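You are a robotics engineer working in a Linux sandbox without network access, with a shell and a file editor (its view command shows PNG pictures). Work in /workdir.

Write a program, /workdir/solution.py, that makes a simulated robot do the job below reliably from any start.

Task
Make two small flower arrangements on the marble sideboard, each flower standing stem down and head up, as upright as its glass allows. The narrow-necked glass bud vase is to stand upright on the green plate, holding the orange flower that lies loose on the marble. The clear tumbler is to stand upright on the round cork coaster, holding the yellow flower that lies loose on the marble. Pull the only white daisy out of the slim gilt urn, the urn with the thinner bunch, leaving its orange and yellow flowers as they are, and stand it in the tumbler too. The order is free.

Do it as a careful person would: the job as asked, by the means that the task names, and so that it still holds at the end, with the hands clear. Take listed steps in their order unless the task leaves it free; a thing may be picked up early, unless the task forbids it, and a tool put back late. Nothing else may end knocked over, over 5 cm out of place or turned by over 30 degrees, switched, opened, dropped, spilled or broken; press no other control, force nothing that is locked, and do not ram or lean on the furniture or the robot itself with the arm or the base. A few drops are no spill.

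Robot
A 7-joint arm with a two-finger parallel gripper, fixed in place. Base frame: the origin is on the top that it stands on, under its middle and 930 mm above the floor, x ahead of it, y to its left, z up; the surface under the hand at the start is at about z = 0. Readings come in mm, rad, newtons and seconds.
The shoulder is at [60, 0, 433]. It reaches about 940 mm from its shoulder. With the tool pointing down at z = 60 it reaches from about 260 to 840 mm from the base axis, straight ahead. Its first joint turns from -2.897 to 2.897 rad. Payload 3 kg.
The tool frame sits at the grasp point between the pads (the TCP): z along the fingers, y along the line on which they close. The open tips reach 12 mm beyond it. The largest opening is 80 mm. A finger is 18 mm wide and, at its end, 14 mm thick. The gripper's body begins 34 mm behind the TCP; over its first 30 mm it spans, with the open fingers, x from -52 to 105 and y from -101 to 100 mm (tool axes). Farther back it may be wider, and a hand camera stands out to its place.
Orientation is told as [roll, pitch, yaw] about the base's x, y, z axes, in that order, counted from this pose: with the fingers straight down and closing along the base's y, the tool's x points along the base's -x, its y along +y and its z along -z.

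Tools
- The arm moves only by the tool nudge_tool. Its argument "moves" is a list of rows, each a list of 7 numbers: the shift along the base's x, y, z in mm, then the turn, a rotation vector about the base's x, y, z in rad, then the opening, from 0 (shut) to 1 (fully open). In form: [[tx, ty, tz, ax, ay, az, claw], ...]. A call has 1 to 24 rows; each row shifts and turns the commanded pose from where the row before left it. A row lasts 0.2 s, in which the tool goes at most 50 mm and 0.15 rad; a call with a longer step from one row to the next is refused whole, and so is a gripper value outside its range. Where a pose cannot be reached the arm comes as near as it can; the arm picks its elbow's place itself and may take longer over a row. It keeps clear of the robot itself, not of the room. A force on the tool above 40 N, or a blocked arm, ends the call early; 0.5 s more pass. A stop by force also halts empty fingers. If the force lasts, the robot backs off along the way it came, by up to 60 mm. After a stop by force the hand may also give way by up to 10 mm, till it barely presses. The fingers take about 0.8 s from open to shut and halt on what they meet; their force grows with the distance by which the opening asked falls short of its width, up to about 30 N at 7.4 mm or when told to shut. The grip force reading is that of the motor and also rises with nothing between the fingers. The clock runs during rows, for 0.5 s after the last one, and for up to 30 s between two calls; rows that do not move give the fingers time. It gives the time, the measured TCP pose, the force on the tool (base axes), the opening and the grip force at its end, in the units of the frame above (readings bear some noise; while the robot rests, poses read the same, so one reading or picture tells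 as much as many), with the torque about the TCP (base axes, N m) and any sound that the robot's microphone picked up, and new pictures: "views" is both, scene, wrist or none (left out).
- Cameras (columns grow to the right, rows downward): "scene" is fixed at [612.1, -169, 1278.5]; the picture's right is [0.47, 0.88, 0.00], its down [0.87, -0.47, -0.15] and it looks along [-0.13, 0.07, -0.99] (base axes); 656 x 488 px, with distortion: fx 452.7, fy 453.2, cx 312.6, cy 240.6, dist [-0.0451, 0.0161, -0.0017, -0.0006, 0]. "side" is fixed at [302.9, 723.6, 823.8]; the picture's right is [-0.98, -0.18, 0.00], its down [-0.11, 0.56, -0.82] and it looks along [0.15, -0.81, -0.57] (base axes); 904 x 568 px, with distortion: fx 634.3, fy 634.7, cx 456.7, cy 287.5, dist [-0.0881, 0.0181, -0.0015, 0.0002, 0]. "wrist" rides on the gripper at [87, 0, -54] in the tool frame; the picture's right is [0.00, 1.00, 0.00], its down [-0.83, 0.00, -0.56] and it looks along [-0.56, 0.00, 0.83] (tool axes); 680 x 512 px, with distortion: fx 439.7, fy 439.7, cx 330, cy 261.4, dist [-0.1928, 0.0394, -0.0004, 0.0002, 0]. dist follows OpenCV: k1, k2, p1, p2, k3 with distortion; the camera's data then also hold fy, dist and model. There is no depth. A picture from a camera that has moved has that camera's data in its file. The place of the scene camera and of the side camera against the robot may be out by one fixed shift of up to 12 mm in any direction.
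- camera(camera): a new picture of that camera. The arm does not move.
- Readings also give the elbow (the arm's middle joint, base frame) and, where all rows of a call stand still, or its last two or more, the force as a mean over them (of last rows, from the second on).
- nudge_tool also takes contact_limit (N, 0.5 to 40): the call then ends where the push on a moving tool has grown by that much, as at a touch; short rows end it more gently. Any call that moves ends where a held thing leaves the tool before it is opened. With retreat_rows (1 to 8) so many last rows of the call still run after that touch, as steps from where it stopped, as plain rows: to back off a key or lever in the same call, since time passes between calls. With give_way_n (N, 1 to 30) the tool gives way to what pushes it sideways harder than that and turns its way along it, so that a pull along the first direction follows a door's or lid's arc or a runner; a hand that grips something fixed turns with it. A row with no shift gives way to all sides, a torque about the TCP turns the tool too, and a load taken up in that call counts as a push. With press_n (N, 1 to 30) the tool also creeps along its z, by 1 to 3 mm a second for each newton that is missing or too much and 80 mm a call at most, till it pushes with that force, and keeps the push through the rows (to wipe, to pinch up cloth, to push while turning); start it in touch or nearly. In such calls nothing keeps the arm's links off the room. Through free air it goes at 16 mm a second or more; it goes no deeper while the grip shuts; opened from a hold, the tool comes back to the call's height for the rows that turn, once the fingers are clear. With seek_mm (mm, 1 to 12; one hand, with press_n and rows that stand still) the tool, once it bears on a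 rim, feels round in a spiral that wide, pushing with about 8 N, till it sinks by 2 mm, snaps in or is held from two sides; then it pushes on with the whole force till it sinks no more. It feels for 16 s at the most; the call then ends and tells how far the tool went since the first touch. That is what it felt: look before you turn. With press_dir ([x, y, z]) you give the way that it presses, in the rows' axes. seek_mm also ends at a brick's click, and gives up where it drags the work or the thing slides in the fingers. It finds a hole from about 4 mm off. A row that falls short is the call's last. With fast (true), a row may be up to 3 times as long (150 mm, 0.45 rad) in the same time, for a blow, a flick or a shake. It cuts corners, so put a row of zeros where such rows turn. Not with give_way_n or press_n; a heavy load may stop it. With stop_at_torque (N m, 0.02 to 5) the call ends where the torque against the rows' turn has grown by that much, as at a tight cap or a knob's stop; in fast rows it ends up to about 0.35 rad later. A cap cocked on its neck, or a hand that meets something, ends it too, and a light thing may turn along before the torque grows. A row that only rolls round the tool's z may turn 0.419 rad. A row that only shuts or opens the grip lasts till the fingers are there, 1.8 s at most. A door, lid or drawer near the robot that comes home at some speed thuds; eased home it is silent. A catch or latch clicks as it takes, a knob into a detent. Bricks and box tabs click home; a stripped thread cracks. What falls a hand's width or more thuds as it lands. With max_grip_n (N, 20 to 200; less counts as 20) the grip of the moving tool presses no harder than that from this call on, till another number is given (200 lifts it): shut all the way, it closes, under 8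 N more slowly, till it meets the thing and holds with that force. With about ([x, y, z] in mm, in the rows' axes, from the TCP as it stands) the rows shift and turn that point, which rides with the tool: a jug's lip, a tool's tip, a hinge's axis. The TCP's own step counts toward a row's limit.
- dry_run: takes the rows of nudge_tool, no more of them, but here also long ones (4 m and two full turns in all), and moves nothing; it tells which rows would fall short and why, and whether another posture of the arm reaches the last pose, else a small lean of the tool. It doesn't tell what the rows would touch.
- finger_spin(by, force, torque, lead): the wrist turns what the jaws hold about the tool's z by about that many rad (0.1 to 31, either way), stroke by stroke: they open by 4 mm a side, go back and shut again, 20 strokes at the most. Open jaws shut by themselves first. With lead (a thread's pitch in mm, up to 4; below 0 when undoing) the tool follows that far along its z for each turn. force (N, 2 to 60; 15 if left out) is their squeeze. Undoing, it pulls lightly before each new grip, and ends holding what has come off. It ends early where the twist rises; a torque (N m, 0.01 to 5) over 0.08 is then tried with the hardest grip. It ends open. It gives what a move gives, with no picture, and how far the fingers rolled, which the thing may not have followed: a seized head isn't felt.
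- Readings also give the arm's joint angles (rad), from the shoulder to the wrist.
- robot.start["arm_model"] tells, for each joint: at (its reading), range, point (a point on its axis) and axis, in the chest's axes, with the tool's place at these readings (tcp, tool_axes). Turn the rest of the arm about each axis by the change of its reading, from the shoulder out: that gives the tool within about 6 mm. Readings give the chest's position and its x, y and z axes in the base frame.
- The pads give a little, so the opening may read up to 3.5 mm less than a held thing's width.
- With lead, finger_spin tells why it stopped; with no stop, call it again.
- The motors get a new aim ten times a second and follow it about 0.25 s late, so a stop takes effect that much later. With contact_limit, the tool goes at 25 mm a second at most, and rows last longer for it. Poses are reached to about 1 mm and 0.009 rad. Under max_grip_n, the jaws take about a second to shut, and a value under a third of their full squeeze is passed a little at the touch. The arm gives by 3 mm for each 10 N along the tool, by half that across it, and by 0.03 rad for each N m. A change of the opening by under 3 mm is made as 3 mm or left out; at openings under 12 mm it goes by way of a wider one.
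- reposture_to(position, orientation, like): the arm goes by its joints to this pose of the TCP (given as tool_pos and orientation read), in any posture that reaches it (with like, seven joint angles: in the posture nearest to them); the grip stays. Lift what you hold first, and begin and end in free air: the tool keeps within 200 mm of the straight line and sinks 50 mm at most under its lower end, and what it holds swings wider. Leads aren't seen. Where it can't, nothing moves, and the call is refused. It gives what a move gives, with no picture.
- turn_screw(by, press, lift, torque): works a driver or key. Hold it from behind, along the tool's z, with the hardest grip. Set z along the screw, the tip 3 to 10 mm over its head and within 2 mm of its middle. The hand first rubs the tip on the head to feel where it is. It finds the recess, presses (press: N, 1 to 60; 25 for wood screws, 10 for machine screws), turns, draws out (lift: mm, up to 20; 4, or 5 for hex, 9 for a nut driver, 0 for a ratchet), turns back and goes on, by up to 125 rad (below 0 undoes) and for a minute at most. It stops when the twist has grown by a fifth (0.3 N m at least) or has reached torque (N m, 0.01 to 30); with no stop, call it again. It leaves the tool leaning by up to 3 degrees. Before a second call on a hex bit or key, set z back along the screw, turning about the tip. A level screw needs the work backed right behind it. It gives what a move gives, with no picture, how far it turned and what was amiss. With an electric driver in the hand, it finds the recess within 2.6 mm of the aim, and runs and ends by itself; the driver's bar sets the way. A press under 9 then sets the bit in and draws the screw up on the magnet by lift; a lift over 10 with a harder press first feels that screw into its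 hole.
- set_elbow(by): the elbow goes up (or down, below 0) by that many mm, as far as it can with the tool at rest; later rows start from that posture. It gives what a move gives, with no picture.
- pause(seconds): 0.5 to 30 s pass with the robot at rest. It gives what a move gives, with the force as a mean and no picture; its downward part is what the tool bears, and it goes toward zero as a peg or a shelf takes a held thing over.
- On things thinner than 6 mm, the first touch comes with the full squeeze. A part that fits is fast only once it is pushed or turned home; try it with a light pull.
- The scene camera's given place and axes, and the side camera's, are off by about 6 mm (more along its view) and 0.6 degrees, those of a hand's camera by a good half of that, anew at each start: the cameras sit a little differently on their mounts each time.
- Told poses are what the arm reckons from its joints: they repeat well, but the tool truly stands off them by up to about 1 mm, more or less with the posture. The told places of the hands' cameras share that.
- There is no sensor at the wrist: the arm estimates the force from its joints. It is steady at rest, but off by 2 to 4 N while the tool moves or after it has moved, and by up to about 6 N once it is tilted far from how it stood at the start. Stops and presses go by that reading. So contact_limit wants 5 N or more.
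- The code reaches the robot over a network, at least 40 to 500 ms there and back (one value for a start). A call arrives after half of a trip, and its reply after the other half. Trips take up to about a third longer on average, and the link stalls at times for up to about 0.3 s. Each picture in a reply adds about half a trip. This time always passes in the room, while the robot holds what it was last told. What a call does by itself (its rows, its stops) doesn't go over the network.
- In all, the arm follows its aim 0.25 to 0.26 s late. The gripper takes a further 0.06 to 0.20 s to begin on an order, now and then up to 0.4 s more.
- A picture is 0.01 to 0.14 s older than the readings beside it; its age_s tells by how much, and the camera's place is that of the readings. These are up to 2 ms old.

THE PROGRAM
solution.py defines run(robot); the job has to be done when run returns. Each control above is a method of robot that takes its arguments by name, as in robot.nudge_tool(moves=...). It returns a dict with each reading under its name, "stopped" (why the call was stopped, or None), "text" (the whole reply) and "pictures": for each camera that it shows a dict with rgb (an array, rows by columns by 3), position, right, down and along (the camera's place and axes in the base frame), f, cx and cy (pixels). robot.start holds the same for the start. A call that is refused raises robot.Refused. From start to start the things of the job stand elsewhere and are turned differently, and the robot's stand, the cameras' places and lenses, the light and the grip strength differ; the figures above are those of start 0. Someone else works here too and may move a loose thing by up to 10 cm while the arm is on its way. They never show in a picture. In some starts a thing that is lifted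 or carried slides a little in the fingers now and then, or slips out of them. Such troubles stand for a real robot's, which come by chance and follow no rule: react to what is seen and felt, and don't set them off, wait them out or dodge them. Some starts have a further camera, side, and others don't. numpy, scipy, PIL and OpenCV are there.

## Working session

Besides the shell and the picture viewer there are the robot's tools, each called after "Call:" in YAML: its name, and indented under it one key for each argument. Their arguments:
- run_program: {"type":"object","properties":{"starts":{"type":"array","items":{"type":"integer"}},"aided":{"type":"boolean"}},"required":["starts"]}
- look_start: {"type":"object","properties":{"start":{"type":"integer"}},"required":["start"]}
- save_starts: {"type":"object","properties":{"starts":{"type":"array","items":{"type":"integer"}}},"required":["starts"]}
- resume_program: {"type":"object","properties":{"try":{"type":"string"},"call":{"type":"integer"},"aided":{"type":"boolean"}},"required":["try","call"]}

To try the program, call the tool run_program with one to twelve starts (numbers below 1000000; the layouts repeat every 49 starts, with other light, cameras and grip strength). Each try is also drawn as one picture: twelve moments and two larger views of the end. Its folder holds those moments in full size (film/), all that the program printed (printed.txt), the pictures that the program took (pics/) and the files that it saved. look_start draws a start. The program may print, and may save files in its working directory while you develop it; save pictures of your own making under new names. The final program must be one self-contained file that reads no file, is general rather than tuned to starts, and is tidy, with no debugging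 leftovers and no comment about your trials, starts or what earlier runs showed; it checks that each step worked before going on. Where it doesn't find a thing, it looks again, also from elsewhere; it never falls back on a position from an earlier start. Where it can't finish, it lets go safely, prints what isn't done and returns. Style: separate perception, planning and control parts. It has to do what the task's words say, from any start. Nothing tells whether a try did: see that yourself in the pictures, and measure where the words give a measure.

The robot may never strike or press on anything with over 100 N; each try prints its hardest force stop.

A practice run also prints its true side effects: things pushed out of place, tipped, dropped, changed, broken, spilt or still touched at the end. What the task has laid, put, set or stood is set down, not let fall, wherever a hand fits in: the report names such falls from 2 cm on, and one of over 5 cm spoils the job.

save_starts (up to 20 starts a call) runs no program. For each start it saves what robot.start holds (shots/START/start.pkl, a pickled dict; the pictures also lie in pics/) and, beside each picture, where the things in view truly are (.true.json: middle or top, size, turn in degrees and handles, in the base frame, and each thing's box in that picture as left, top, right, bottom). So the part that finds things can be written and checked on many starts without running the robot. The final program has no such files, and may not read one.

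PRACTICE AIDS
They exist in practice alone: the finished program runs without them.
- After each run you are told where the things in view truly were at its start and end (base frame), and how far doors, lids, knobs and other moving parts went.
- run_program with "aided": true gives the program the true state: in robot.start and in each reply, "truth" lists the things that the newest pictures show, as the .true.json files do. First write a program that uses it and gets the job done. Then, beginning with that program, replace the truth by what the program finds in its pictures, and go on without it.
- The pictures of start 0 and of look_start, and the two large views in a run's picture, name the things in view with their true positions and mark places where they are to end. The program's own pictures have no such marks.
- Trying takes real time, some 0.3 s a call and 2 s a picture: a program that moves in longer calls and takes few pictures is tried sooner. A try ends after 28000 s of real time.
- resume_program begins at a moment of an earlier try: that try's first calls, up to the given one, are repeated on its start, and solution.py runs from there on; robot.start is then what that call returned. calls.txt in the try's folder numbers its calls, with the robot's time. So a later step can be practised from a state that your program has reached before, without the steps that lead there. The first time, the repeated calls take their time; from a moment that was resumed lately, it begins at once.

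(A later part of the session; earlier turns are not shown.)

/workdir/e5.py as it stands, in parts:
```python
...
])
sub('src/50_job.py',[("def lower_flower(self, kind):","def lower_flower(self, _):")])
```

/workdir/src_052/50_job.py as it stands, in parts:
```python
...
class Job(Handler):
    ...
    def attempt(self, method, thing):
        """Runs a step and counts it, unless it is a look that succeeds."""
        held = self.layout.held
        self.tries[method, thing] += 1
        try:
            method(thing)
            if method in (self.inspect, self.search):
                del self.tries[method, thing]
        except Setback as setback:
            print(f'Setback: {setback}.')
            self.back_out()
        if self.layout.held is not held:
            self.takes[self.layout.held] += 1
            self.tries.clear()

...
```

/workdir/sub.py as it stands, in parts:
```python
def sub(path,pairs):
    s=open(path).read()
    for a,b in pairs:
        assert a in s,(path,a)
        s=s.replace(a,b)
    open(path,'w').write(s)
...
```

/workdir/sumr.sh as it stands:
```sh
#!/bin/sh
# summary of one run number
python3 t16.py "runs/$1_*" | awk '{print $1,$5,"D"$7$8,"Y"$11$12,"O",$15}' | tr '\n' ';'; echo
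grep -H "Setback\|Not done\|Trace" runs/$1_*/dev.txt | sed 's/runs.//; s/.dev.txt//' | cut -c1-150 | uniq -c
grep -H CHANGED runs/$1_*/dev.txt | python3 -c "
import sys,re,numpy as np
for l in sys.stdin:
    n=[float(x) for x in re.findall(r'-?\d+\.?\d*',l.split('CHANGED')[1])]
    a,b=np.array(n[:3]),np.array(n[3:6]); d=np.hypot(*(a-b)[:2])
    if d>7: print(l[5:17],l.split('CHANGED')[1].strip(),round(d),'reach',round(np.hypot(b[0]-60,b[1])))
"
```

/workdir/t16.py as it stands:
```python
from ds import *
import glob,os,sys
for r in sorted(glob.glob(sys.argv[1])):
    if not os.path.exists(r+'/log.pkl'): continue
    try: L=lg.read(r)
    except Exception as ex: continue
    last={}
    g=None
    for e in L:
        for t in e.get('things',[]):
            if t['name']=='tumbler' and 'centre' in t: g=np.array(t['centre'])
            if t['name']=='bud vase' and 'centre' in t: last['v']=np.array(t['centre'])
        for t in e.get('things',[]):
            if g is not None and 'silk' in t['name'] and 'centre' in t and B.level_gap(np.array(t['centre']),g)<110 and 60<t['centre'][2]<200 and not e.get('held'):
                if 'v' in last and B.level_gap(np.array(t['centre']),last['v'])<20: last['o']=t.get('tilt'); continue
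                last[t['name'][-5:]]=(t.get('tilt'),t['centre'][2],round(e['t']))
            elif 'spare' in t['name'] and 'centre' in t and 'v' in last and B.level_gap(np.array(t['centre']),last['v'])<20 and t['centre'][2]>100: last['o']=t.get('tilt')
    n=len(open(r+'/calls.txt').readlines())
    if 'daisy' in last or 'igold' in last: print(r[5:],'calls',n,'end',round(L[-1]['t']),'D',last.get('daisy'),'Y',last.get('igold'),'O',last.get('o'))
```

Call:
run_program:
  starts: [118,119,120,121,122,123,124,125,126,127,128,129]
  aided: true

```text
start 118: the program ran to its end; ended at 362 s after 195 calls; force stops 0; side effects: none; picture: runs/053_start118/film.png
truly, at the start (base frame, mm): spare silk marigold middle [430.0, -16.0, 13.0], turned 180.0 degrees; bud vase top [524.0, -51.0, 12.0], turned 153.0 degrees; bud vase middle [524.0, -51.0, 75.0], turned 153.0 degrees; side plate top [744.0, 23.0, 6.0], turned -136.0 degrees; tumbler middle [857.0, -202.0, 46.0], turned -171.0 degrees; coaster top [630.0, -238.0, 6.0], turned -122.0 degrees; silk daisy middle [188.0, -235.0, 319.0], turned -180.0 degrees; tumbler top [857.0, -202.0, 12.0], turned -171.0 degrees; spare silk marigold middle [310.0, -16.0, 13.0], turned 180.0 degrees; silk marigold middle [293.0, -226.0, 288.0], turned 180.0 degrees; silk marigold middle [303.0, -293.0, 282.0], turned -180.0 degrees; silk marigold middle [281.0, -332.0, 285.0], turned 180.0 degrees; silk marigold middle [273.0, -192.0, 289.0], turned -180.0 degrees; silk marigold middle [299.0, -319.0, 254.0], turned -180.0 degrees; silk marigold middle [300.0, -216.0, 251.0], turned 180.0 degrees; silk marigold middle [227.0, -357.0, 288.0], turned 180.0 degrees
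truly, at the end (base frame, mm): spare silk marigold middle [743.0, 24.0, 133.0], turned 61.0 degrees; bud vase top [745.0, 22.0, 18.0], turned 154.0 degrees; bud vase middle [745.0, 22.0, 81.0], turned 154.0 degrees; side plate top [744.0, 23.0, 6.0], turned -136.0 degrees; tumbler middle [629.0, -236.0, 52.0], turned 110.0 degrees; coaster top [630.0, -238.0, 6.0], turned -122.0 degrees; silk daisy middle [573.0, -288.0, 104.0], turned -91.0 degrees; tumbler top [629.0, -236.0, 18.0], turned 110.0 degrees; spare silk marigold middle [619.0, -201.0, 132.0], turned 15.0 degrees; silk marigold middle [273.0, -192.0, 289.0], turned -180.0 degrees; silk marigold middle [293.0, -226.0, 288.0], turned 180.0 degrees; silk marigold middle [200.0, -178.0, 278.0], turned 180.0 degrees; silk marigold middle [303.0, -293.0, 282.0], turned -180.0 degrees
truly, parts that move: silver drawer slides from 0 (shut) to 400 (open) mm: 0 at the start, 0 to 0 on the way, 0 at the end; silver drawer ring turns from 0 (shut) to 120 (open) degrees: 0 at the start, 0 to 0 on the way, 0 at the end; drawer key turns from 0 (shut) to 90 (open) degrees: -0 at the start, -0 to -0 on the way, -0 at the end; candle drawer slides from 0 (shut) to 400 (open) mm: 0 at the start, 0 to 0 on the way, 0 at the end

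start 119: the program ran to its end; ended at 382 s after 194 calls; force stops 0; side effects: none; picture: runs/053_start119/film.png
truly, at the start (base frame, mm): spare silk marigold middle [328.0, -351.0, 13.0], turned 135.0 degrees; bud vase top [317.0, -642.0, 12.0], turned 33.0 degrees; bud vase middle [317.0, -642.0, 75.0], turned 33.0 degrees; side plate top [619.0, -600.0, 6.0], turned -21.0 degrees; tumbler middle [429.0, -767.0, 46.0], turned -24.0 degrees; coaster top [383.0, -458.0, 6.0], turned -134.0 degrees; silk daisy middle [3.0, -335.0, 319.0], turned 135.0 degrees; tumbler top [428.0, -767.0, 12.0], turned -24.0 degrees; spare silk marigold middle [243.0, -266.0, 13.0], turned 135.0 degrees; silk marigold middle [-56.0, -449.0, 288.0], turned 135.0 degrees; silk marigold middle [-82.0, -390.0, 283.0], turned 135.0 degrees; silk marigold middle [-1.0, -469.0, 285.0], turned 135.0 degrees; silk marigold middle [-78.0, -349.0, 281.0], turned 135.0 degrees; silk marigold middle [-26.0, -303.0, 287.0], turned 135.0 degrees; silk marigold middle [43.0, -456.0, 282.0], turned 135.0 degrees; silk marigold middle [83.0, -402.0, 288.0], turned 135.0 degrees
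truly, at the end (base frame, mm): spare silk marigold middle [619.0, -599.0, 133.0], turned -7.0 degrees; bud vase top [620.0, -601.0, 18.0], turned 58.0 degrees; bud vase middle [620.0, -601.0, 81.0], turned 58.0 degrees; side plate top [619.0, -600.0, 6.0], turned -21.0 degrees; tumbler middle [382.0, -455.0, 52.0], turned -48.0 degrees; coaster top [383.0, -458.0, 6.0], turned -134.0 degrees; silk daisy middle [326.0, -507.0, 104.0], turned -91.0 degrees; tumbler top [382.0, -455.0, 18.0], turned -48.0 degrees; spare silk marigold middle [382.0, -420.0, 133.0], turned -1.0 degrees; silk marigold middle [92.0, -364.0, 289.0], turned 135.0 degrees; silk marigold middle [51.0, -303.0, 278.0], turned 135.0 degrees; silk marigold middle [83.0, -402.0, 288.0], turned 135.0 degrees; silk marigold middle [-26.0, -303.0, 287.0], turned 135.0 degrees; silk marigold middle [69.0, -322.0, 251.0], turned 135.0 degrees; silk marigold middle [43.0, -456.0, 282.0], turned 135.0 degrees
truly, parts that move: silver drawer slides from 0 (shut) to 400 (open) mm: 0 at the start, 0 to 0 on the way, 0 at the end; silver drawer ring turns from 0 (shut) to 120 (open) degrees: 0 at the start, 0 to 0 on the way, 0 at the end; drawer key turns from 0 (shut) to 90 (open) degrees: -0 at the start, -0 to -0 on the way, -0 at the end; candle drawer ring turns from 0 (shut) to 120 (open) degrees: 0 at the start, 0 to 0 on the way, 0 at the end

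start 120: the program ran to its end; ended at 390 s after 212 calls; force stops 0; side effects: none; picture: runs/053_start120/film.png
truly, at the start (base frame, mm): spare silk marigold middle [430.0, -16.0, 13.0], turned 180.0 degrees; bud vase top [375.0, -201.0, 12.0], turned 126.0 degrees; bud vase middle [375.0, -201.0, 75.0], turned 126.0 degrees; side plate top [604.0, 14.0, 6.0], turned 14.0 degrees; tumbler middle [833.0, 7.0, 46.0], turned 86.0 degrees; coaster top [759.0, -194.0, 6.0], turned 167.0 degrees; silk daisy middle [188.0, -235.0, 319.0], turned -180.0 degrees; tumbler top [833.0, 7.0, 12.0], turned 86.0 degrees; spare silk marigold middle [310.0, -16.0, 13.0], turned 180.0 degrees; silk marigold middle [273.0, -192.0, 289.0], turned -180.0 degrees; silk marigold middle [293.0, -226.0, 288.0], turned 180.0 degrees; silk marigold middle [200.0, -178.0, 278.0], turned 180.0 degrees
truly, at the end (base frame, mm): spare silk marigold middle [601.0, 15.0, 133.0], turned 15.0 degrees; bud vase top [604.0, 14.0, 18.0], turned 151.0 degrees; bud vase middle [604.0, 14.0, 81.0], turned 151.0 degrees; side plate top [604.0, 14.0, 6.0], turned 14.0 degrees; tumbler middle [762.0, -196.0, 52.0], turned 83.0 degrees; coaster top [760.0, -195.0, 6.0], turned 168.0 degrees; silk daisy middle [740.0, -270.0, 104.0], turned -61.0 degrees; tumbler top [762.0, -196.0, 18.0], turned 83.0 degrees; spare silk marigold middle [793.0, -214.0, 132.0], turned 61.0 degrees; silk marigold middle [273.0, -192.0, 289.0], turned -180.0 degrees; silk marigold middle [293.0, -226.0, 288.0], turned 180.0 degrees; silk marigold middle [200.0, -178.0, 278.0], turned 180.0 degrees; silk marigold middle [303.0, -293.0, 282.0], turned -180.0 degrees
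truly, parts that move: silver drawer slides from 0 (shut) to 400 (open) mm: 0 at the start, 0 to 0 on the way, 0 at the end; drawer key turns from 0 (shut) to 90 (open) degrees: -0 at the start, -0 to -0 on the way, -0 at the end; silver drawer ring turns from 0 (shut) to 120 (open) degrees: 0 at the start, 0 to 0 on the way, 0 at the end; candle drawer ring turns from 0 (shut) to 120 (open) degrees: 0 at the start, 0 to 0 on the way, 0 at the end

start 121: the program ran to its end; ended at 364 s after 195 calls; force stops 0; side effects: none; picture: runs/053_start121/film.png
truly, at the start (base frame, mm): spare silk marigold middle [328.0, -351.0, 13.0], turned 135.0 degrees; bud vase top [206.0, -503.0, 12.0], turned -60.0 degrees; bud vase middle [206.0, -503.0, 75.0], turned -60.0 degrees; side plate top [501.0, -441.0, 6.0], turned -36.0 degrees; tumbler middle [496.0, -712.0, 46.0], turned 43.0 degrees; coaster top [299.0, -614.0, 6.0], turned -38.0 degrees; silk daisy middle [3.0, -335.0, 319.0], turned 135.0 degrees; tumbler top [496.0, -712.0, 12.0], turned 43.0 degrees; spare silk marigold middle [243.0, -266.0, 13.0], turned 135.0 degrees; silk marigold middle [83.0, -402.0, 288.0], turned 135.0 degrees; silk marigold middle [92.0, -364.0, 289.0], turned 135.0 degrees; silk marigold middle [43.0, -456.0, 282.0], turned 135.0 degrees; silk marigold middle [51.0, -303.0, 278.0], turned 135.0 degrees; silk marigold middle [-1.0, -469.0, 285.0], turned 135.0 degrees; silk marigold middle [95.0, -401.0, 251.0], turned 135.0 degrees; silk marigold middle [65.0, -434.0, 251.0], turned 135.0 degrees
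truly, at the end (base frame, mm): spare silk marigold middle [498.0, -443.0, 132.0], turned -44.0 degrees; bud vase top [500.0, -442.0, 18.0], turned -60.0 degrees; bud vase middle [500.0, -442.0, 81.0], turned -60.0 degrees; side plate top [501.0, -441.0, 6.0], turned -36.0 degrees; tumbler middle [292.0, -617.0, 52.0], turned -11.0 degrees; coaster top [299.0, -614.0, 6.0], turned -38.0 degrees; silk daisy middle [217.0, -635.0, 103.0], turned -119.0 degrees; tumbler top [292.0, -617.0, 18.0], turned -11.0 degrees; spare silk marigold middle [291.0, -580.0, 132.0], turned 4.0 degrees; silk marigold middle [92.0, -364.0, 289.0], turned 135.0 degrees; silk marigold middle [51.0, -303.0, 278.0], turned 135.0 degrees; silk marigold middle [83.0, -402.0, 288.0], turned 135.0 degrees; silk marigold middle [-26.0, -303.0, 287.0], turned 135.0 degrees; silk marigold middle [69.0, -322.0, 251.0], turned 135.0 degrees; silk marigold middle [43.0, -456.0, 282.0], turned 135.0 degrees
truly, parts that move: silver drawer slides from 0 (shut) to 400 (open) mm: 0 at the start, 0 to 0 on the way, 0 at the end; drawer key turns from 0 (shut) to 90 (open) degrees: -0 at the start, -0 to -0 on the way, -0 at the end; silver drawer ring turns from 0 (shut) to 120 (open) degrees: 0 at the start, 0 to 0 on the way, 0 at the end

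start 122: the program ran to its end; ended at 362 s after 197 calls; force stops 0; side effects: none; picture: runs/053_start122/film.png
truly, at the start (base frame, mm): spare silk marigold middle [364.0, -315.0, 13.0], turned 135.0 degrees; bud vase top [169.0, -429.0, 12.0], turned -3.0 degrees; bud vase middle [169.0, -429.0, 75.0], turned -3.0 degrees; side plate top [501.0, -383.0, 6.0], turned 44.0 degrees; tumbler middle [615.0, -560.0, 46.0], turned 167.0 degrees; coaster top [393.0, -535.0, 6.0], turned 57.0 degrees; silk daisy middle [38.0, -299.0, 319.0], turned 135.0 degrees; tumbler top [615.0, -560.0, 12.0], turned 167.0 degrees; spare silk marigold middle [279.0, -230.0, 13.0], turned 135.0 degrees; silk marigold middle [118.0, -367.0, 288.0], turned 135.0 degrees; silk marigold middle [128.0, -329.0, 289.0], turned 135.0 degrees; silk marigold middle [78.0, -421.0, 282.0], turned 135.0 degrees; silk marigold middle [130.0, -365.0, 251.0], turned 135.0 degrees; silk marigold middle [87.0, -268.0, 278.0], turned 135.0 degrees; silk marigold middle [101.0, -398.0, 251.0], turned 135.0 degrees; silk marigold middle [104.0, -287.0, 251.0], turned 135.0 degrees
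truly, at the end (base frame, mm): spare silk marigold middle [501.0, -382.0, 133.0], turned -21.0 degrees; bud vase top [498.0, -382.0, 18.0], turned -53.0 degrees; bud vase middle [498.0, -382.0, 81.0], turned -53.0 degrees; side plate top [501.0, -383.0, 6.0], turned 44.0 degrees; tumbler middle [392.0, -534.0, 52.0], turned 166.0 degrees; coaster top [393.0, -534.0, 6.0], turned 57.0 degrees; silk daisy middle [316.0, -548.0, 103.0], turned -123.0 degrees; tumbler top [392.0, -534.0, 18.0], turned 166.0 degrees; spare silk marigold middle [381.0, -500.0, 132.0], turned 15.0 degrees; silk marigold middle [128.0, -329.0, 289.0], turned 135.0 degrees; silk marigold middle [118.0, -367.0, 288.0], turned 135.0 degrees; silk marigold middle [87.0, -268.0, 278.0], turned 135.0 degrees; silk marigold middle [9.0, -267.0, 287.0], turned 135.0 degrees; silk marigold middle [78.0, -421.0, 282.0], turned 135.0 degrees; silk marigold middle [104.0, -287.0, 251.0], turned 135.0 degrees; silk marigold middle [35.0, -434.0, 285.0], turned 135.0 degrees
truly, parts that move: crystal drop turns from -50 (shut) to 50 (open) degrees: 0 at the start, 0 to 0 on the way, 0 at the end; crystal drop turns from -50 (shut) to 50 (open) degrees: -0 at the start, -0 to -0 on the way, -0 at the end; silver drawer slides from 0 (shut) to 400 (open) mm: 0 at the start, 0 to 0 on the way, 0 at the end; drawer key turns from 0 (shut) to 90 (open) degrees: -0 at the start, -0 to -0 on the way, -0 at the end; silver drawer ring turns from 0 (shut) to 120 (open) degrees: 0 at the start, 0 to 0 on the way, 0 at the end

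start 123: the program ran to its end; ended at 393 s after 208 calls; force stops 0; side effects: none; picture: runs/053_start123/film.png
truly, at the start (base frame, mm): spare silk marigold middle [380.0, -16.0, 13.0], turned 180.0 degrees; bud vase top [470.0, -175.0, 12.0], turned -8.0 degrees; bud vase middle [470.0, -175.0, 75.0], turned -8.0 degrees; side plate top [737.0, 72.0, 6.0], turned -95.0 degrees; tumbler middle [844.0, -141.0, 46.0], turned 138.0 degrees; coaster top [589.0, -171.0, 6.0], turned 173.0 degrees; silk daisy middle [138.0, -235.0, 319.0], turned -180.0 degrees; tumbler top [844.0, -141.0, 12.0], turned 138.0 degrees; spare silk marigold middle [260.0, -16.0, 13.0], turned 180.0 degrees; silk marigold middle [243.0, -226.0, 288.0], turned 180.0 degrees; silk marigold middle [223.0, -192.0, 289.0], turned -180.0 degrees; silk marigold middle [253.0, -293.0, 282.0], turned -180.0 degrees; silk marigold middle [250.0, -216.0, 251.0], turned 180.0 degrees; silk marigold middle [231.0, -332.0, 285.0], turned 180.0 degrees; silk marigold middle [253.0, -261.0, 251.0], turned -180.0 degrees; silk marigold middle [150.0, -178.0, 278.0], turned 180.0 degrees
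truly, at the end (base frame, mm): spare silk marigold middle [739.0, 70.0, 133.0], turned 62.0 degrees; bud vase top [737.0, 71.0, 18.0], turned -8.0 degrees; bud vase middle [737.0, 71.0, 81.0], turned -8.0 degrees; side plate top [737.0, 72.0, 6.0], turned -95.0 degrees; tumbler middle [588.0, -168.0, 52.0], turned 91.0 degrees; coaster top [589.0, -171.0, 6.0], turned 173.0 degrees; silk daisy middle [550.0, -235.0, 103.0], turned -74.0 degrees; tumbler top [588.0, -168.0, 18.0], turned 91.0 degrees; spare silk marigold middle [580.0, -134.0, 132.0], turned 7.0 degrees; silk marigold middle [223.0, -192.0, 289.0], turned -180.0 degrees; silk marigold middle [243.0, -226.0, 288.0], turned 180.0 degrees; silk marigold middle [150.0, -178.0, 278.0], turned 180.0 degrees; silk marigold middle [253.0, -293.0, 282.0], turned -180.0 degrees
truly, parts that move: silver drawer slides from 0 (shut) to 400 (open) mm: 0 at the start, 0 to 0 on the way, 0 at the end; drawer key turns from 0 (shut) to 90 (open) degrees: -0 at the start, -0 to -0 on the way, -0 at the end; silver drawer ring turns from 0 (shut) to 120 (open) degrees: 0 at the start, 0 to 0 on the way, 0 at the end

start 124: the program ran to its end; ended at 393 s after 220 calls; force stops 0; side effects: none; picture: runs/053_start124/film.png
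truly, at the start (base frame, mm): spare silk marigold middle [364.0, -315.0, 13.0], turned 135.0 degrees; bud vase top [193.0, -408.0, 12.0], turned 84.0 degrees; bud vase middle [193.0, -408.0, 75.0], turned 84.0 degrees; side plate top [659.0, -554.0, 6.0], turned 6.0 degrees; tumbler middle [488.0, -713.0, 46.0], turned 53.0 degrees; coaster top [349.0, -562.0, 6.0], turned -82.0 degrees; silk daisy middle [38.0, -299.0, 319.0], turned 135.0 degrees; tumbler top [488.0, -713.0, 12.0], turned 53.0 degrees; spare silk marigold middle [279.0, -230.0, 13.0], turned 135.0 degrees; silk marigold middle [118.0, -367.0, 288.0], turned 135.0 degrees; silk marigold middle [128.0, -329.0, 289.0], turned 135.0 degrees; silk marigold middle [78.0, -421.0, 282.0], turned 135.0 degrees; silk marigold middle [87.0, -268.0, 278.0], turned 135.0 degrees; silk marigold middle [130.0, -365.0, 251.0], turned 135.0 degrees; silk marigold middle [35.0, -434.0, 285.0], turned 135.0 degrees; silk marigold middle [101.0, -398.0, 251.0], turned 135.0 degrees
truly, at the end (base frame, mm): spare silk marigold middle [661.0, -554.0, 133.0], turned -4.0 degrees; bud vase top [659.0, -552.0, 18.0], turned 165.0 degrees; bud vase middle [659.0, -552.0, 81.0], turned 165.0 degrees; side plate top [659.0, -554.0, 6.0], turned 6.0 degrees; tumbler middle [350.0, -559.0, 52.0], turned 48.0 degrees; coaster top [349.0, -562.0, 6.0], turned -82.0 degrees; silk daisy middle [348.0, -636.0, 104.0], turned -43.0 degrees; tumbler top [350.0, -559.0, 18.0], turned 48.0 degrees; spare silk marigold middle [374.0, -532.0, 132.0], turned -46.0 degrees; silk marigold middle [128.0, -329.0, 289.0], turned 135.0 degrees; silk marigold middle [118.0, -367.0, 288.0], turned 135.0 degrees; silk marigold middle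 [87.0, -268.0, 278.0], turned 135.0 degrees; silk marigold middle [9.0, -267.0, 287.0], turned 135.0 degrees; silk marigold middle [78.0, -421.0, 282.0], turned 135.0 degrees; silk marigold middle [104.0, -287.0, 251.0], turned 135.0 degrees; silk marigold middle [35.0, -434.0, 285.0], turned 135.0 degrees
truly, parts that move: crystal drop turns from -50 (shut) to 50 (open) degrees: 0 at the start, 0 to 0 on the way, 0 at the end; silver drawer slides from 0 (shut) to 400 (open) mm: 0 at the start, 0 to 0 on the way, 0 at the end; drawer key turns from 0 (shut) to 90 (open) degrees: -0 at the start, -0 to -0 on the way, -0 at the end; silver drawer ring turns from 0 (shut) to 120 (open) degrees: 0 at the start, 0 to 0 on the way, 0 at the end; candle drawer ring turns from 0 (shut) to 120 (open) degrees: 0 at the start, 0 to 0 on the way, 0 at the end

start 125: the program ran to its end; ended at 474 s after 216 calls; force stops 0; side effects: none; picture: runs/053_start125/film.png
truly, at the start (base frame, mm): spare silk marigold middle [328.0, -351.0, 13.0], turned 135.0 degrees; bud vase top [225.0, -494.0, 12.0], turned -50.0 degrees; bud vase middle [225.0, -494.0, 75.0], turned -50.0 degrees; side plate top [564.0, -523.0, 6.0], turned 155.0 degrees; tumbler middle [469.0, -705.0, 46.0], turned 154.0 degrees; coaster top [364.0, -620.0, 6.0], turned 100.0 degrees; silk daisy middle [3.0, -335.0, 319.0], turned 135.0 degrees; tumbler top [469.0, -705.0, 12.0], turned 154.0 degrees; spare silk marigold middle [243.0, -266.0, 13.0], turned 135.0 degrees; silk marigold middle [92.0, -364.0, 289.0], turned 135.0 degrees; silk marigold middle [83.0, -402.0, 288.0], turned 135.0 degrees; silk marigold middle [51.0, -303.0, 278.0], turned 135.0 degrees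; silk marigold middle [69.0, -322.0, 251.0], turned 135.0 degrees; silk marigold middle [95.0, -401.0, 251.0], turned 135.0 degrees
truly, at the end (base frame, mm): spare silk marigold middle [566.0, -524.0, 133.0], turned 4.0 degrees; bud vase top [565.0, -521.0, 18.0], turned -26.0 degrees; bud vase middle [565.0, -521.0, 81.0], turned -26.0 degrees; side plate top [564.0, -523.0, 6.0], turned 155.0 degrees; tumbler middle [362.0, -616.0, 52.0], turned 177.0 degrees; coaster top [358.0, -614.0, 6.0], turned 99.0 degrees; silk daisy middle [294.0, -579.0, 103.0], turned -161.0 degrees; tumbler top [362.0, -616.0, 18.0], turned 177.0 degrees; spare silk marigold middle [373.0, -581.0, 132.0], turned -13.0 degrees; silk marigold middle [92.0, -364.0, 289.0], turned 135.0 degrees; silk marigold middle [51.0, -303.0, 278.0], turned 135.0 degrees; silk marigold middle [83.0, -402.0, 288.0], turned 135.0 degrees; silk marigold middle [-26.0, -303.0, 287.0], turned 135.0 degrees; silk marigold middle [69.0, -322.0, 251.0], turned 135.0 degrees; silk marigold middle [43.0, -456.0, 282.0], turned 135.0 degrees
truly, parts that move: crystal drop turns from -50 (shut) to 50 (open) degrees: 0 at the start, 0 to 0 on the way, 0 at the end; silver drawer slides from 0 (shut) to 400 (open) mm: 0 at the start, 0 to 0 on the way, 0 at the end; drawer key turns from 0 (shut) to 90 (open) degrees: -0 at the start, -0 to -0 on the way, -0 at the end; silver drawer ring turns from 0 (shut) to 120 (open) degrees: 0 at the start, 0 to 0 on the way, 0 at the end; candle drawer ring turns from 0 (shut) to 120 (open) degrees: 0 at the start, 0 to 0 on the way, 0 at the end

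start 126: the program ran to its end; ended at 398 s after 222 calls; force stops 0; side effects: none; picture: runs/053_start126/film.png
truly, at the start (base frame, mm): spare silk marigold middle [328.0, -351.0, 13.0], turned 135.0 degrees; bud vase top [163.0, -442.0, 12.0], turned -91.0 degrees; bud vase middle [163.0, -442.0, 75.0], turned -91.0 degrees; side plate top [502.0, -457.0, 6.0], turned 145.0 degrees; tumbler middle [543.0, -721.0, 46.0], turned -30.0 degrees; coaster top [360.0, -599.0, 6.0], turned -3.0 degrees; silk daisy middle [3.0, -335.0, 319.0], turned 135.0 degrees; tumbler top [543.0, -721.0, 12.0], turned -30.0 degrees; spare silk marigold middle [243.0, -266.0, 13.0], turned 135.0 degrees; silk marigold middle [83.0, -402.0, 288.0], turned 135.0 degrees; silk marigold middle [-1.0, -469.0, 285.0], turned 135.0 degrees; silk marigold middle [43.0, -456.0, 282.0], turned 135.0 degrees; silk marigold middle [-56.0, -449.0, 288.0], turned 135.0 degrees; silk marigold middle [92.0, -364.0, 289.0], turned 135.0 degrees; silk marigold middle [-82.0, -390.0, 283.0], turned 135.0 degrees; silk marigold middle [21.0, -472.0, 254.0], turned 135.0 degrees
truly, at the end (base frame, mm): spare silk marigold middle [504.0, -456.0, 133.0], turned -43.0 degrees; bud vase top [502.0, -457.0, 18.0], turned -11.0 degrees; bud vase middle [502.0, -457.0, 81.0], turned -11.0 degrees; side plate top [502.0, -457.0, 6.0], turned 145.0 degrees; tumbler middle [351.0, -594.0, 52.0], turned -61.0 degrees; coaster top [357.0, -598.0, 6.0], turned -2.0 degrees; silk daisy middle [274.0, -594.0, 104.0], turned -131.0 degrees; tumbler top [351.0, -594.0, 18.0], turned -61.0 degrees; spare silk marigold middle [342.0, -560.0, 132.0], turned 18.0 degrees; silk marigold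 middle [92.0, -364.0, 289.0], turned 135.0 degrees; silk marigold middle [51.0, -303.0, 278.0], turned 135.0 degrees; silk marigold middle [83.0, -402.0, 288.0], turned 135.0 degrees; silk marigold middle [-26.0, -303.0, 287.0], turned 135.0 degrees; silk marigold middle [69.0, -322.0, 251.0], turned 135.0 degrees; silk marigold middle [43.0, -456.0, 282.0], turned 135.0 degrees
truly, parts that move: silver drawer slides from 0 (shut) to 400 (open) mm: 0 at the start, 0 to 0 on the way, 0 at the end; drawer key turns from 0 (shut) to 90 (open) degrees: -0 at the start, -0 to -0 on the way, -0 at the end; silver drawer ring turns from 0 (shut) to 120 (open) degrees: 0 at the start, 0 to 0 on the way, 0 at the end

start 127: the program ran to its end; ended at 380 s after 198 calls; force stops 0; side effects: none; picture: runs/053_start127/film.png
truly, at the start (base frame, mm): spare silk marigold middle [328.0, -351.0, 13.0], turned 135.0 degrees; bud vase top [201.0, -477.0, 12.0], turned -62.0 degrees; bud vase middle [201.0, -477.0, 75.0], turned -62.0 degrees; side plate top [507.0, -432.0, 6.0], turned -109.0 degrees; tumbler middle [631.0, -646.0, 46.0], turned -85.0 degrees; coaster top [312.0, -641.0, 6.0], turned 59.0 degrees; silk daisy middle [3.0, -335.0, 319.0], turned 135.0 degrees; tumbler top [631.0, -646.0, 12.0], turned -85.0 degrees; spare silk marigold middle [243.0, -266.0, 13.0], turned 135.0 degrees; silk marigold middle [83.0, -402.0, 288.0], turned 135.0 degrees; silk marigold middle [43.0, -456.0, 282.0], turned 135.0 degrees; silk marigold middle [92.0, -364.0, 289.0], turned 135.0 degrees; silk marigold middle [-1.0, -469.0, 285.0], turned 135.0 degrees; silk marigold middle [65.0, -434.0, 251.0], turned 135.0 degrees; silk marigold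 middle [95.0, -401.0, 251.0], turned 135.0 degrees; silk marigold middle [21.0, -472.0, 254.0], turned 135.0 degrees
truly, at the end (base frame, mm): spare silk marigold middle [504.0, -434.0, 133.0], turned -2.0 degrees; bud vase top [506.0, -432.0, 18.0], turned -62.0 degrees; bud vase middle [506.0, -432.0, 81.0], turned -62.0 degrees; side plate top [507.0, -432.0, 6.0], turned -109.0 degrees; tumbler middle [314.0, -638.0, 52.0], turned -106.0 degrees; coaster top [312.0, -641.0, 6.0], turned 59.0 degrees; silk daisy middle [241.0, -661.0, 103.0], turned -115.0 degrees; tumbler top [314.0, -638.0, 18.0], turned -106.0 degrees; spare silk marigold middle [314.0, -602.0, 133.0], turned 2.0 degrees; silk marigold middle [92.0, -364.0, 289.0], turned 135.0 degrees; silk marigold middle [51.0, -303.0, 278.0], turned 135.0 degrees; silk marigold middle [83.0, -402.0, 288.0], turned 135.0 degrees; silk marigold middle [-26.0, -303.0, 287.0], turned 135.0 degrees; silk marigold middle [69.0, -322.0, 251.0], turned 135.0 degrees; silk marigold middle [43.0, -456.0, 282.0], turned 135.0 degrees
truly, parts that move: crystal drop turns from -50 (shut) to 50 (open) degrees: 0 at the start, 0 to 0 on the way, 0 at the end; silver drawer slides from 0 (shut) to 400 (open) mm: 0 at the start, 0 to 0 on the way, 0 at the end; drawer key turns from 0 (shut) to 90 (open) degrees: -0 at the start, -0 to -0 on the way, -0 at the end; silver drawer ring turns from 0 (shut) to 120 (open) degrees: 0 at the start, 0 to 0 on the way, 0 at the end

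start 128: the program ran to its end; ended at 350 s after 196 calls; force stops 0; side effects: none; picture: runs/053_start128/film.png
truly, at the start (base frame, mm): spare silk marigold middle [328.0, -351.0, 13.0], turned 135.0 degrees; bud vase top [216.0, -552.0, 12.0], turned -85.0 degrees; bud vase middle [216.0, -552.0, 75.0], turned -85.0 degrees; side plate top [476.0, -469.0, 6.0], turned -173.0 degrees; tumbler middle [631.0, -615.0, 46.0], turned 78.0 degrees; coaster top [315.0, -651.0, 6.0], turned 147.0 degrees; silk daisy middle [3.0, -335.0, 319.0], turned 135.0 degrees; tumbler top [631.0, -615.0, 12.0], turned 78.0 degrees; spare silk marigold middle [243.0, -266.0, 13.0], turned 135.0 degrees; silk marigold middle [83.0, -402.0, 288.0], turned 135.0 degrees; silk marigold middle [92.0, -364.0, 289.0], turned 135.0 degrees; silk marigold middle [43.0, -456.0, 282.0], turned 135.0 degrees; silk marigold middle [95.0, -401.0, 251.0], turned 135.0 degrees; silk marigold middle [65.0, -434.0, 251.0], turned 135.0 degrees; silk marigold middle [-1.0, -469.0, 285.0], turned 135.0 degrees; silk marigold middle [51.0, -303.0, 278.0], turned 135.0 degrees
truly, at the end (base frame, mm): spare silk marigold middle [472.0, -470.0, 133.0], turned -46.0 degrees; bud vase top [474.0, -468.0, 18.0], turned -85.0 degrees; bud vase middle [474.0, -468.0, 81.0], turned -85.0 degrees; side plate top [476.0, -469.0, 6.0], turned -173.0 degrees; tumbler middle [317.0, -647.0, 52.0], turned 0.0 degrees; coaster top [315.0, -650.0, 6.0], turned 147.0 degrees; silk daisy middle [240.0, -644.0, 103.0], turned -136.0 degrees; tumbler top [317.0, -647.0, 18.0], turned 0.0 degrees; spare silk marigold middle [317.0, -612.0, 132.0], turned -2.0 degrees; silk marigold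 middle [92.0, -364.0, 289.0], turned 135.0 degrees; silk marigold middle [51.0, -303.0, 278.0], turned 135.0 degrees; silk marigold middle [83.0, -402.0, 288.0], turned 135.0 degrees; silk marigold middle [-26.0, -303.0, 287.0], turned 135.0 degrees; silk marigold middle [69.0, -322.0, 251.0], turned 135.0 degrees; silk marigold middle [43.0, -456.0, 282.0], turned 135.0 degrees
truly, parts that move: crystal drop turns from -50 (shut) to 50 (open) degrees: 0 at the start, 0 to 0 on the way, 0 at the end; silver drawer slides from 0 (shut) to 400 (open) mm: 0 at the start, 0 to 0 on the way, 0 at the end; drawer key turns from 0 (shut) to 90 (open) degrees: -0 at the start, -0 to -0 on the way, -0 at the end; silver drawer ring turns from 0 (shut) to 120 (open) degrees: 0 at the start, 0 to 0 on the way, 0 at the end; crystal drop turns from -50 (shut) to 50 (open) degrees: 0 at the start, 0 to 0 on the way, 0 at the end; crystal drop turns from -50 (shut) to 50 (open) degrees: -0 at the start, -0 to -0 on the way, -0 at the end; crystal drop turns from -50 (shut) to 50 (open) degrees: -0 at the start, -0 to -0 on the way, -0 at the end; candle drawer ring turns from 0 (shut) to 120 (open) degrees: 0 at the start, 0 to 0 on the way, 0 at the end

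start 129: the program ran to its end; ended at 466 s after 200 calls; force stops 0; side effects: none; picture: runs/053_start129/film.png
truly, at the start (base frame, mm): spare silk marigold middle [364.0, -315.0, 13.0], turned 135.0 degrees; bud vase top [299.0, -511.0, 12.0], turned 45.0 degrees; bud vase middle [299.0, -511.0, 75.0], turned 45.0 degrees; side plate top [626.0, -506.0, 6.0], turned -141.0 degrees; tumbler middle [467.0, -702.0, 46.0], turned 156.0 degrees; coaster top [361.0, -624.0, 6.0], turned 57.0 degrees; silk daisy middle [38.0, -299.0, 319.0], turned 135.0 degrees; tumbler top [467.0, -702.0, 12.0], turned 156.0 degrees; spare silk marigold middle [279.0, -230.0, 13.0], turned 135.0 degrees; silk marigold middle [128.0, -329.0, 289.0], turned 135.0 degrees; silk marigold middle [118.0, -367.0, 288.0], turned 135.0 degrees; silk marigold middle [87.0, -268.0, 278.0], turned 135.0 degrees; silk marigold middle [78.0, -421.0, 282.0], turned 135.0 degrees; silk marigold middle [130.0, -365.0, 251.0], turned 135.0 degrees; silk marigold middle [104.0, -287.0, 251.0], turned 135.0 degrees; silk marigold middle [101.0, -398.0, 251.0], turned 135.0 degrees
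truly, at the end (base frame, mm): spare silk marigold middle [624.0, -508.0, 133.0], turned -6.0 degrees; bud vase top [626.0, -506.0, 18.0], turned 20.0 degrees; bud vase middle [626.0, -506.0, 81.0], turned 20.0 degrees; side plate top [627.0, -506.0, 6.0], turned -141.0 degrees; tumbler middle [362.0, -622.0, 52.0], turned 78.0 degrees; coaster top [361.0, -623.0, 6.0], turned 57.0 degrees; silk daisy middle [289.0, -599.0, 104.0], turned -153.0 degrees; tumbler top [362.0, -622.0, 18.0], turned 78.0 degrees; spare silk marigold middle [380.0, -591.0, 132.0], turned -30.0 degrees; silk marigold middle [128.0, -329.0, 289.0], turned 135.0 degrees; silk marigold middle [118.0, -367.0, 288.0], turned 135.0 degrees; silk marigold middle [87.0, -268.0, 278.0], turned 135.0 degrees; silk marigold middle [9.0, -267.0, 287.0], turned 135.0 degrees; silk marigold middle [78.0, -421.0, 282.0], turned 135.0 degrees; silk marigold middle [104.0, -287.0, 251.0], turned 135.0 degrees; silk marigold middle [35.0, -434.0, 285.0], turned 135.0 degrees
truly, parts that move: silver drawer slides from 0 (shut) to 400 (open) mm: 0 at the start, 0 to 0 on the way, 0 at the end; drawer key turns from 0 (shut) to 90 (open) degrees: -0 at the start, -0 to -0 on the way, -0 at the end; silver drawer ring turns from 0 (shut) to 120 (open) degrees: 0 at the start, 0 to 0 on the way, 0 at the end; candle drawer ring turns from 0 (shut) to 120 (open) degrees: 0 at the start, 0 to 0 on the way, 0 at the end
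```

```bash
cd /workdir; ./sumr.sh 053; grep -h "true in hand" runs/053_*/dev.txt | awk '{print $NF}' | tr '\n' ' '; for i in 121 125 126; do echo == $i; sed -n '/^pick_glass tumbler/,/^pick_glass bud/p' runs/053_start$i/dev.txt | cut -c1-140 | grep -v "look<"; done
```

```text
053_start118 357 D(39,104.0, Y(3,132.0, O 2;053_start119 375 D(39,104.0, Y(3,133.0, O 2;053_start120 386 D(39,104.0, Y(3,132.0, O 2;053_start121 359 D(40,103.0, Y(3,132.0, O 6;053_start122 354 D(40,103.0, Y(3,132.0, O 2;053_start123 386 D(39,103.0, Y(3,132.0, O 2;053_start124 389 D(39,104.0, Y(3,132.0, O 2;053_start125 466 D(40,103.0, Y(4,132.0, O 2;053_start126 391 D(39,104.0, Y(3,132.0, O 2;053_start127 374 D(39,103.0, Y(3,133.0, O 2;053_start128 345 D(40,103.0, Y(3,132.0, O 2;053_start129 458 D(39,104.0, Y(3,132.0, O 2;
      1 053_start124:Setback: the tumbler has moved.
      1 053_start125:Setback: a move ended early (stopped in row 9: the held thing left the tool; the commanded pose is now the measured one).
      1 053_start126:Setback: a move ended early (stopped in row 13: the held thing left the tool; the commanded pose is now the measured one).
053_start124 tumbler [ 488. -713.   46.] -> [ 550. -650.   46.] 0 88 reach 814
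053_start125 tumbler [ 469. -705.   46.] -> [ 391. -642.   52.] 1 100 reach 722
053_start125 coaster [ 364. -620.    3.] -> [ 358. -614.    6.] None 8 reach 682
053_start126 tumbler [ 543. -721.   46.] -> [ 431. -618.   49.] 6 152 reach 721
0 0 1 0 1 0 5 0 1 1 2 0 1 2 2 0 6 0 0 0 0 1 1 0 == 121
pick_glass tumbler t 11 cpu 5 mount [ 1.3  1.8  1.8 -0.2  0.2 -0.2]
      spot cork coaster True [ 299.  -616.6    0. ] err [ 0.  -2.6]
      spot tumbler True [ 496.3 -713.2    0. ] err [ 0.3 -1.2]
      spot tumbler True [ 496.1 -713.1    0. ] err [ 0.1 -1.1]
   [7 pick_glass] t 39 open 35.6
      spot tumbler True [ 496.2 -713.     0. ] err [ 0.2 -1. ]
   [8 pick_glass] t 42 open 35.6
      spot tumbler True [ 496.1 -713.     0. ] err [ 0.1 -1. ]
place_glass tumbler t 47 cpu 6 mount [ 1.4  1.3  4.4 -0.2  0.1 -0.3]
   [9 place_glass] t 52 open 4.7
      true in hand [-12.8 -34.5  39.1] tilt 5
      lies_still True
      touch True short 18.9 stopped in row 14: the force on the tool changed by as much as was asked; the commanded pose now lies on the row
   [10 lower_glass<place_glass] t 59 open 35.6
      CHANGED tumbler [ 296. -618.   85.] -> [ 292. -617.   52.] 0
      spot tumbler True [ 292.3 -618.2    6. ] err [ 0.3 -1.2]
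pick_glass bud vase t 59 cpu 6 mount [ 1.4  1.3  4.4 -0.2  0.1 -0.3]
== 125
pick_glass tumbler t 15 cpu 5 mount [-0.6  0.7 -0.6 -0.1 -0.1 -0.1]
      spot cork coaster True [ 364.3 -616.4    0. ] err [0.3 3.6]
      spot tumbler True [ 468.5 -701.7    0. ] err [-0.5  3.3]
      spot tumbler True [ 468.8 -704.8    0. ] err [-0.2  0.2]
   [7 pick_glass] t 45 open 35.8
      spot tumbler True [ 468.7 -705.     0. ] err [-0.3  0. ]
   [8 pick_glass] t 49 open 35.8
      spot tumbler True [ 468.8 -705.1    0. ] err [-0.2 -0.1]
place_glass tumbler t 55 cpu 6 mount [ 2.9  2.3 -4.  -0.   0.  -0. ]
Setback: a move ended early (stopped in row 9: the held thing left the tool; the commanded pose is now the measured one).
search  t 59 cpu 6 mount [ 2.9  2.3 -4.  -0.   0.  -0. ]
   [9 surveys<search] t 69 open 36.0
      CHANGED tumbler [ 469. -705.   46.] -> [ 391. -642.   52.] 1
      CHANGED coaster [ 364. -620.    3.] -> [ 358. -614.    6.] None
   [10 surveys<search] t 70 open 36.0
   [11 surveys<search] t 74 open 36.0
      spot tumbler True [ 391.7 -642.7    5. ] err [ 0.7 -0.7]
pick_glass tumbler t 74 cpu 7 mount [ 2.9  2.3 -4.1 -0.   0.  -0. ]
      begin a place to look from cost 4.0 posture off 0.01
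      spot cork coaster True [ 362.  -618.4    0. ] err [ 4.  -4.4]
      spot tumbler True [ 391.8 -642.3    5. ] err [ 0.8 -0.3]
      spot tumbler True [ 391.4 -642.3    5. ] err [ 0.4 -0.3]
   [15 pick_glass] t 97 open 36.0
      spot tumbler True [ 391.4 -642.4    5. ] err [ 0.4 -0.4]
   [16 pick_glass] t 101 open 36.0
      spot tumbler True [ 391.3 -642.4    5. ] err [ 0.3 -0.4]
place_glass tumbler t 106 cpu 8 mount [ 2.9  2.  -4.2 -0.  -0.  -0. ]
   [17 place_glass] t 110 open 4.1
      true in hand [-9.6 33.8 38.4] tilt 2
      lies_still True
      touch True short 13.7 stopped in row 17: the force on the tool changed by as much as was asked; the commanded pose now lies on the row
   [18 lower_glass<place_glass] t 120 open 36.0
      spot tumbler True [ 360.6 -618.5    6. ] err [0.6 0.5]
pick_glass bud vase t 120 cpu 8 mount [ 2.9  2.  -4.2 -0.  -0.  -0. ]
== 126
pick_glass tumbler t 12 cpu 5 mount [0. 0. 0. 0. 0. 0.]
      spot cork coaster True [ 358.8 -596.1    0. ] err [-1.2  2.9]
      spot tumbler True [ 542.4 -721.2    0. ] err [-0.6 -0.2]
      spot tumbler True [ 542.4 -721.1    0. ] err [-0.6 -0.1]
   [7 pick_glass] t 38 open 36.3
      spot tumbler True [ 542.6 -720.9    0. ] err [-0.4  0.1]
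   [8 pick_glass] t 41 open 36.3
      spot tumbler True [ 542.5 -720.9    0. ] err [-0.5  0.1]
place_glass tumbler t 46 cpu 6 mount [ 0.7 -0.2  3.3 -0.   0.3 -0. ]
Setback: a move ended early (stopped in row 13: the held thing left the tool; the commanded pose is now the measured one).
search  t 50 cpu 6 mount [ 0.7 -0.2  3.3 -0.   0.3 -0. ]
   [9 surveys<search] t 58 open 36.1
      CHANGED tumbler [ 543. -721.   46.] -> [ 431. -618.   49.] 6
      CHANGED coaster [ 360. -599.    3.] -> [ 357. -598.    6.] None
   [10 surveys<search] t 59 open 36.1
   [11 surveys<search] t 62 open 36.1
      spot tumbler False [ 435.3 -619.7    0. ] err [ 4.3 -1.7]
pick_glass tumbler t 62 cpu 7 mount [ 0.7 -0.2  3.3 -0.   0.3 -0. ]
      spot cork coaster True [ 357.8 -598.4    0. ] err [ 0.8 -0.4]
      spot tumbler True [ 434.1 -618.8    0. ] err [ 3.1 -0.8]
      spot tumbler True [ 435. -618.    0.] err [ 4. -0.]
   [15 pick_glass] t 80 open 36.1
      spot tumbler True [ 435.2 -618.4    0. ] err [ 4.2 -0.4]
   [16 pick_glass] t 83 open 36.1
      spot tumbler True [ 436.1 -618.4    0. ] err [ 5.1 -0.4]
place_glass tumbler t 88 cpu 8 mount [ 0.9 -0.9  4.8 -0.   0.2 -0. ]
   [17 place_glass] t 91 open 4.2
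      true in hand [ -6.6 -35.   34.8] tilt 6
      lies_still True
      touch True short 12.7 stopped in row 18: the force on the tool changed by as much as was asked; the commanded pose now lies on the row
   [18 lower_glass<place_glass] t 99 open 36.3
      CHANGED tumbler [ 357. -598.   90.] -> [ 352. -599.   52.] 0
      spot tumbler True [ 351.2 -599.2    6. ] err [-0.8 -0.2]
pick_glass bud vase t 99 cpu 9 mount [ 0.9 -0.9  4.8 -0.   0.2 -0. ]
```

```bash
cd /workdir && python3 - <<'EOF'
from sub import sub
sub('src/50_job.py',[("        except Setback as setback:\n            print","        except (Setback, self.arm.robot.Refused) as setback:\n            print")])
EOF
./build.sh
```

```text
(no output)
```

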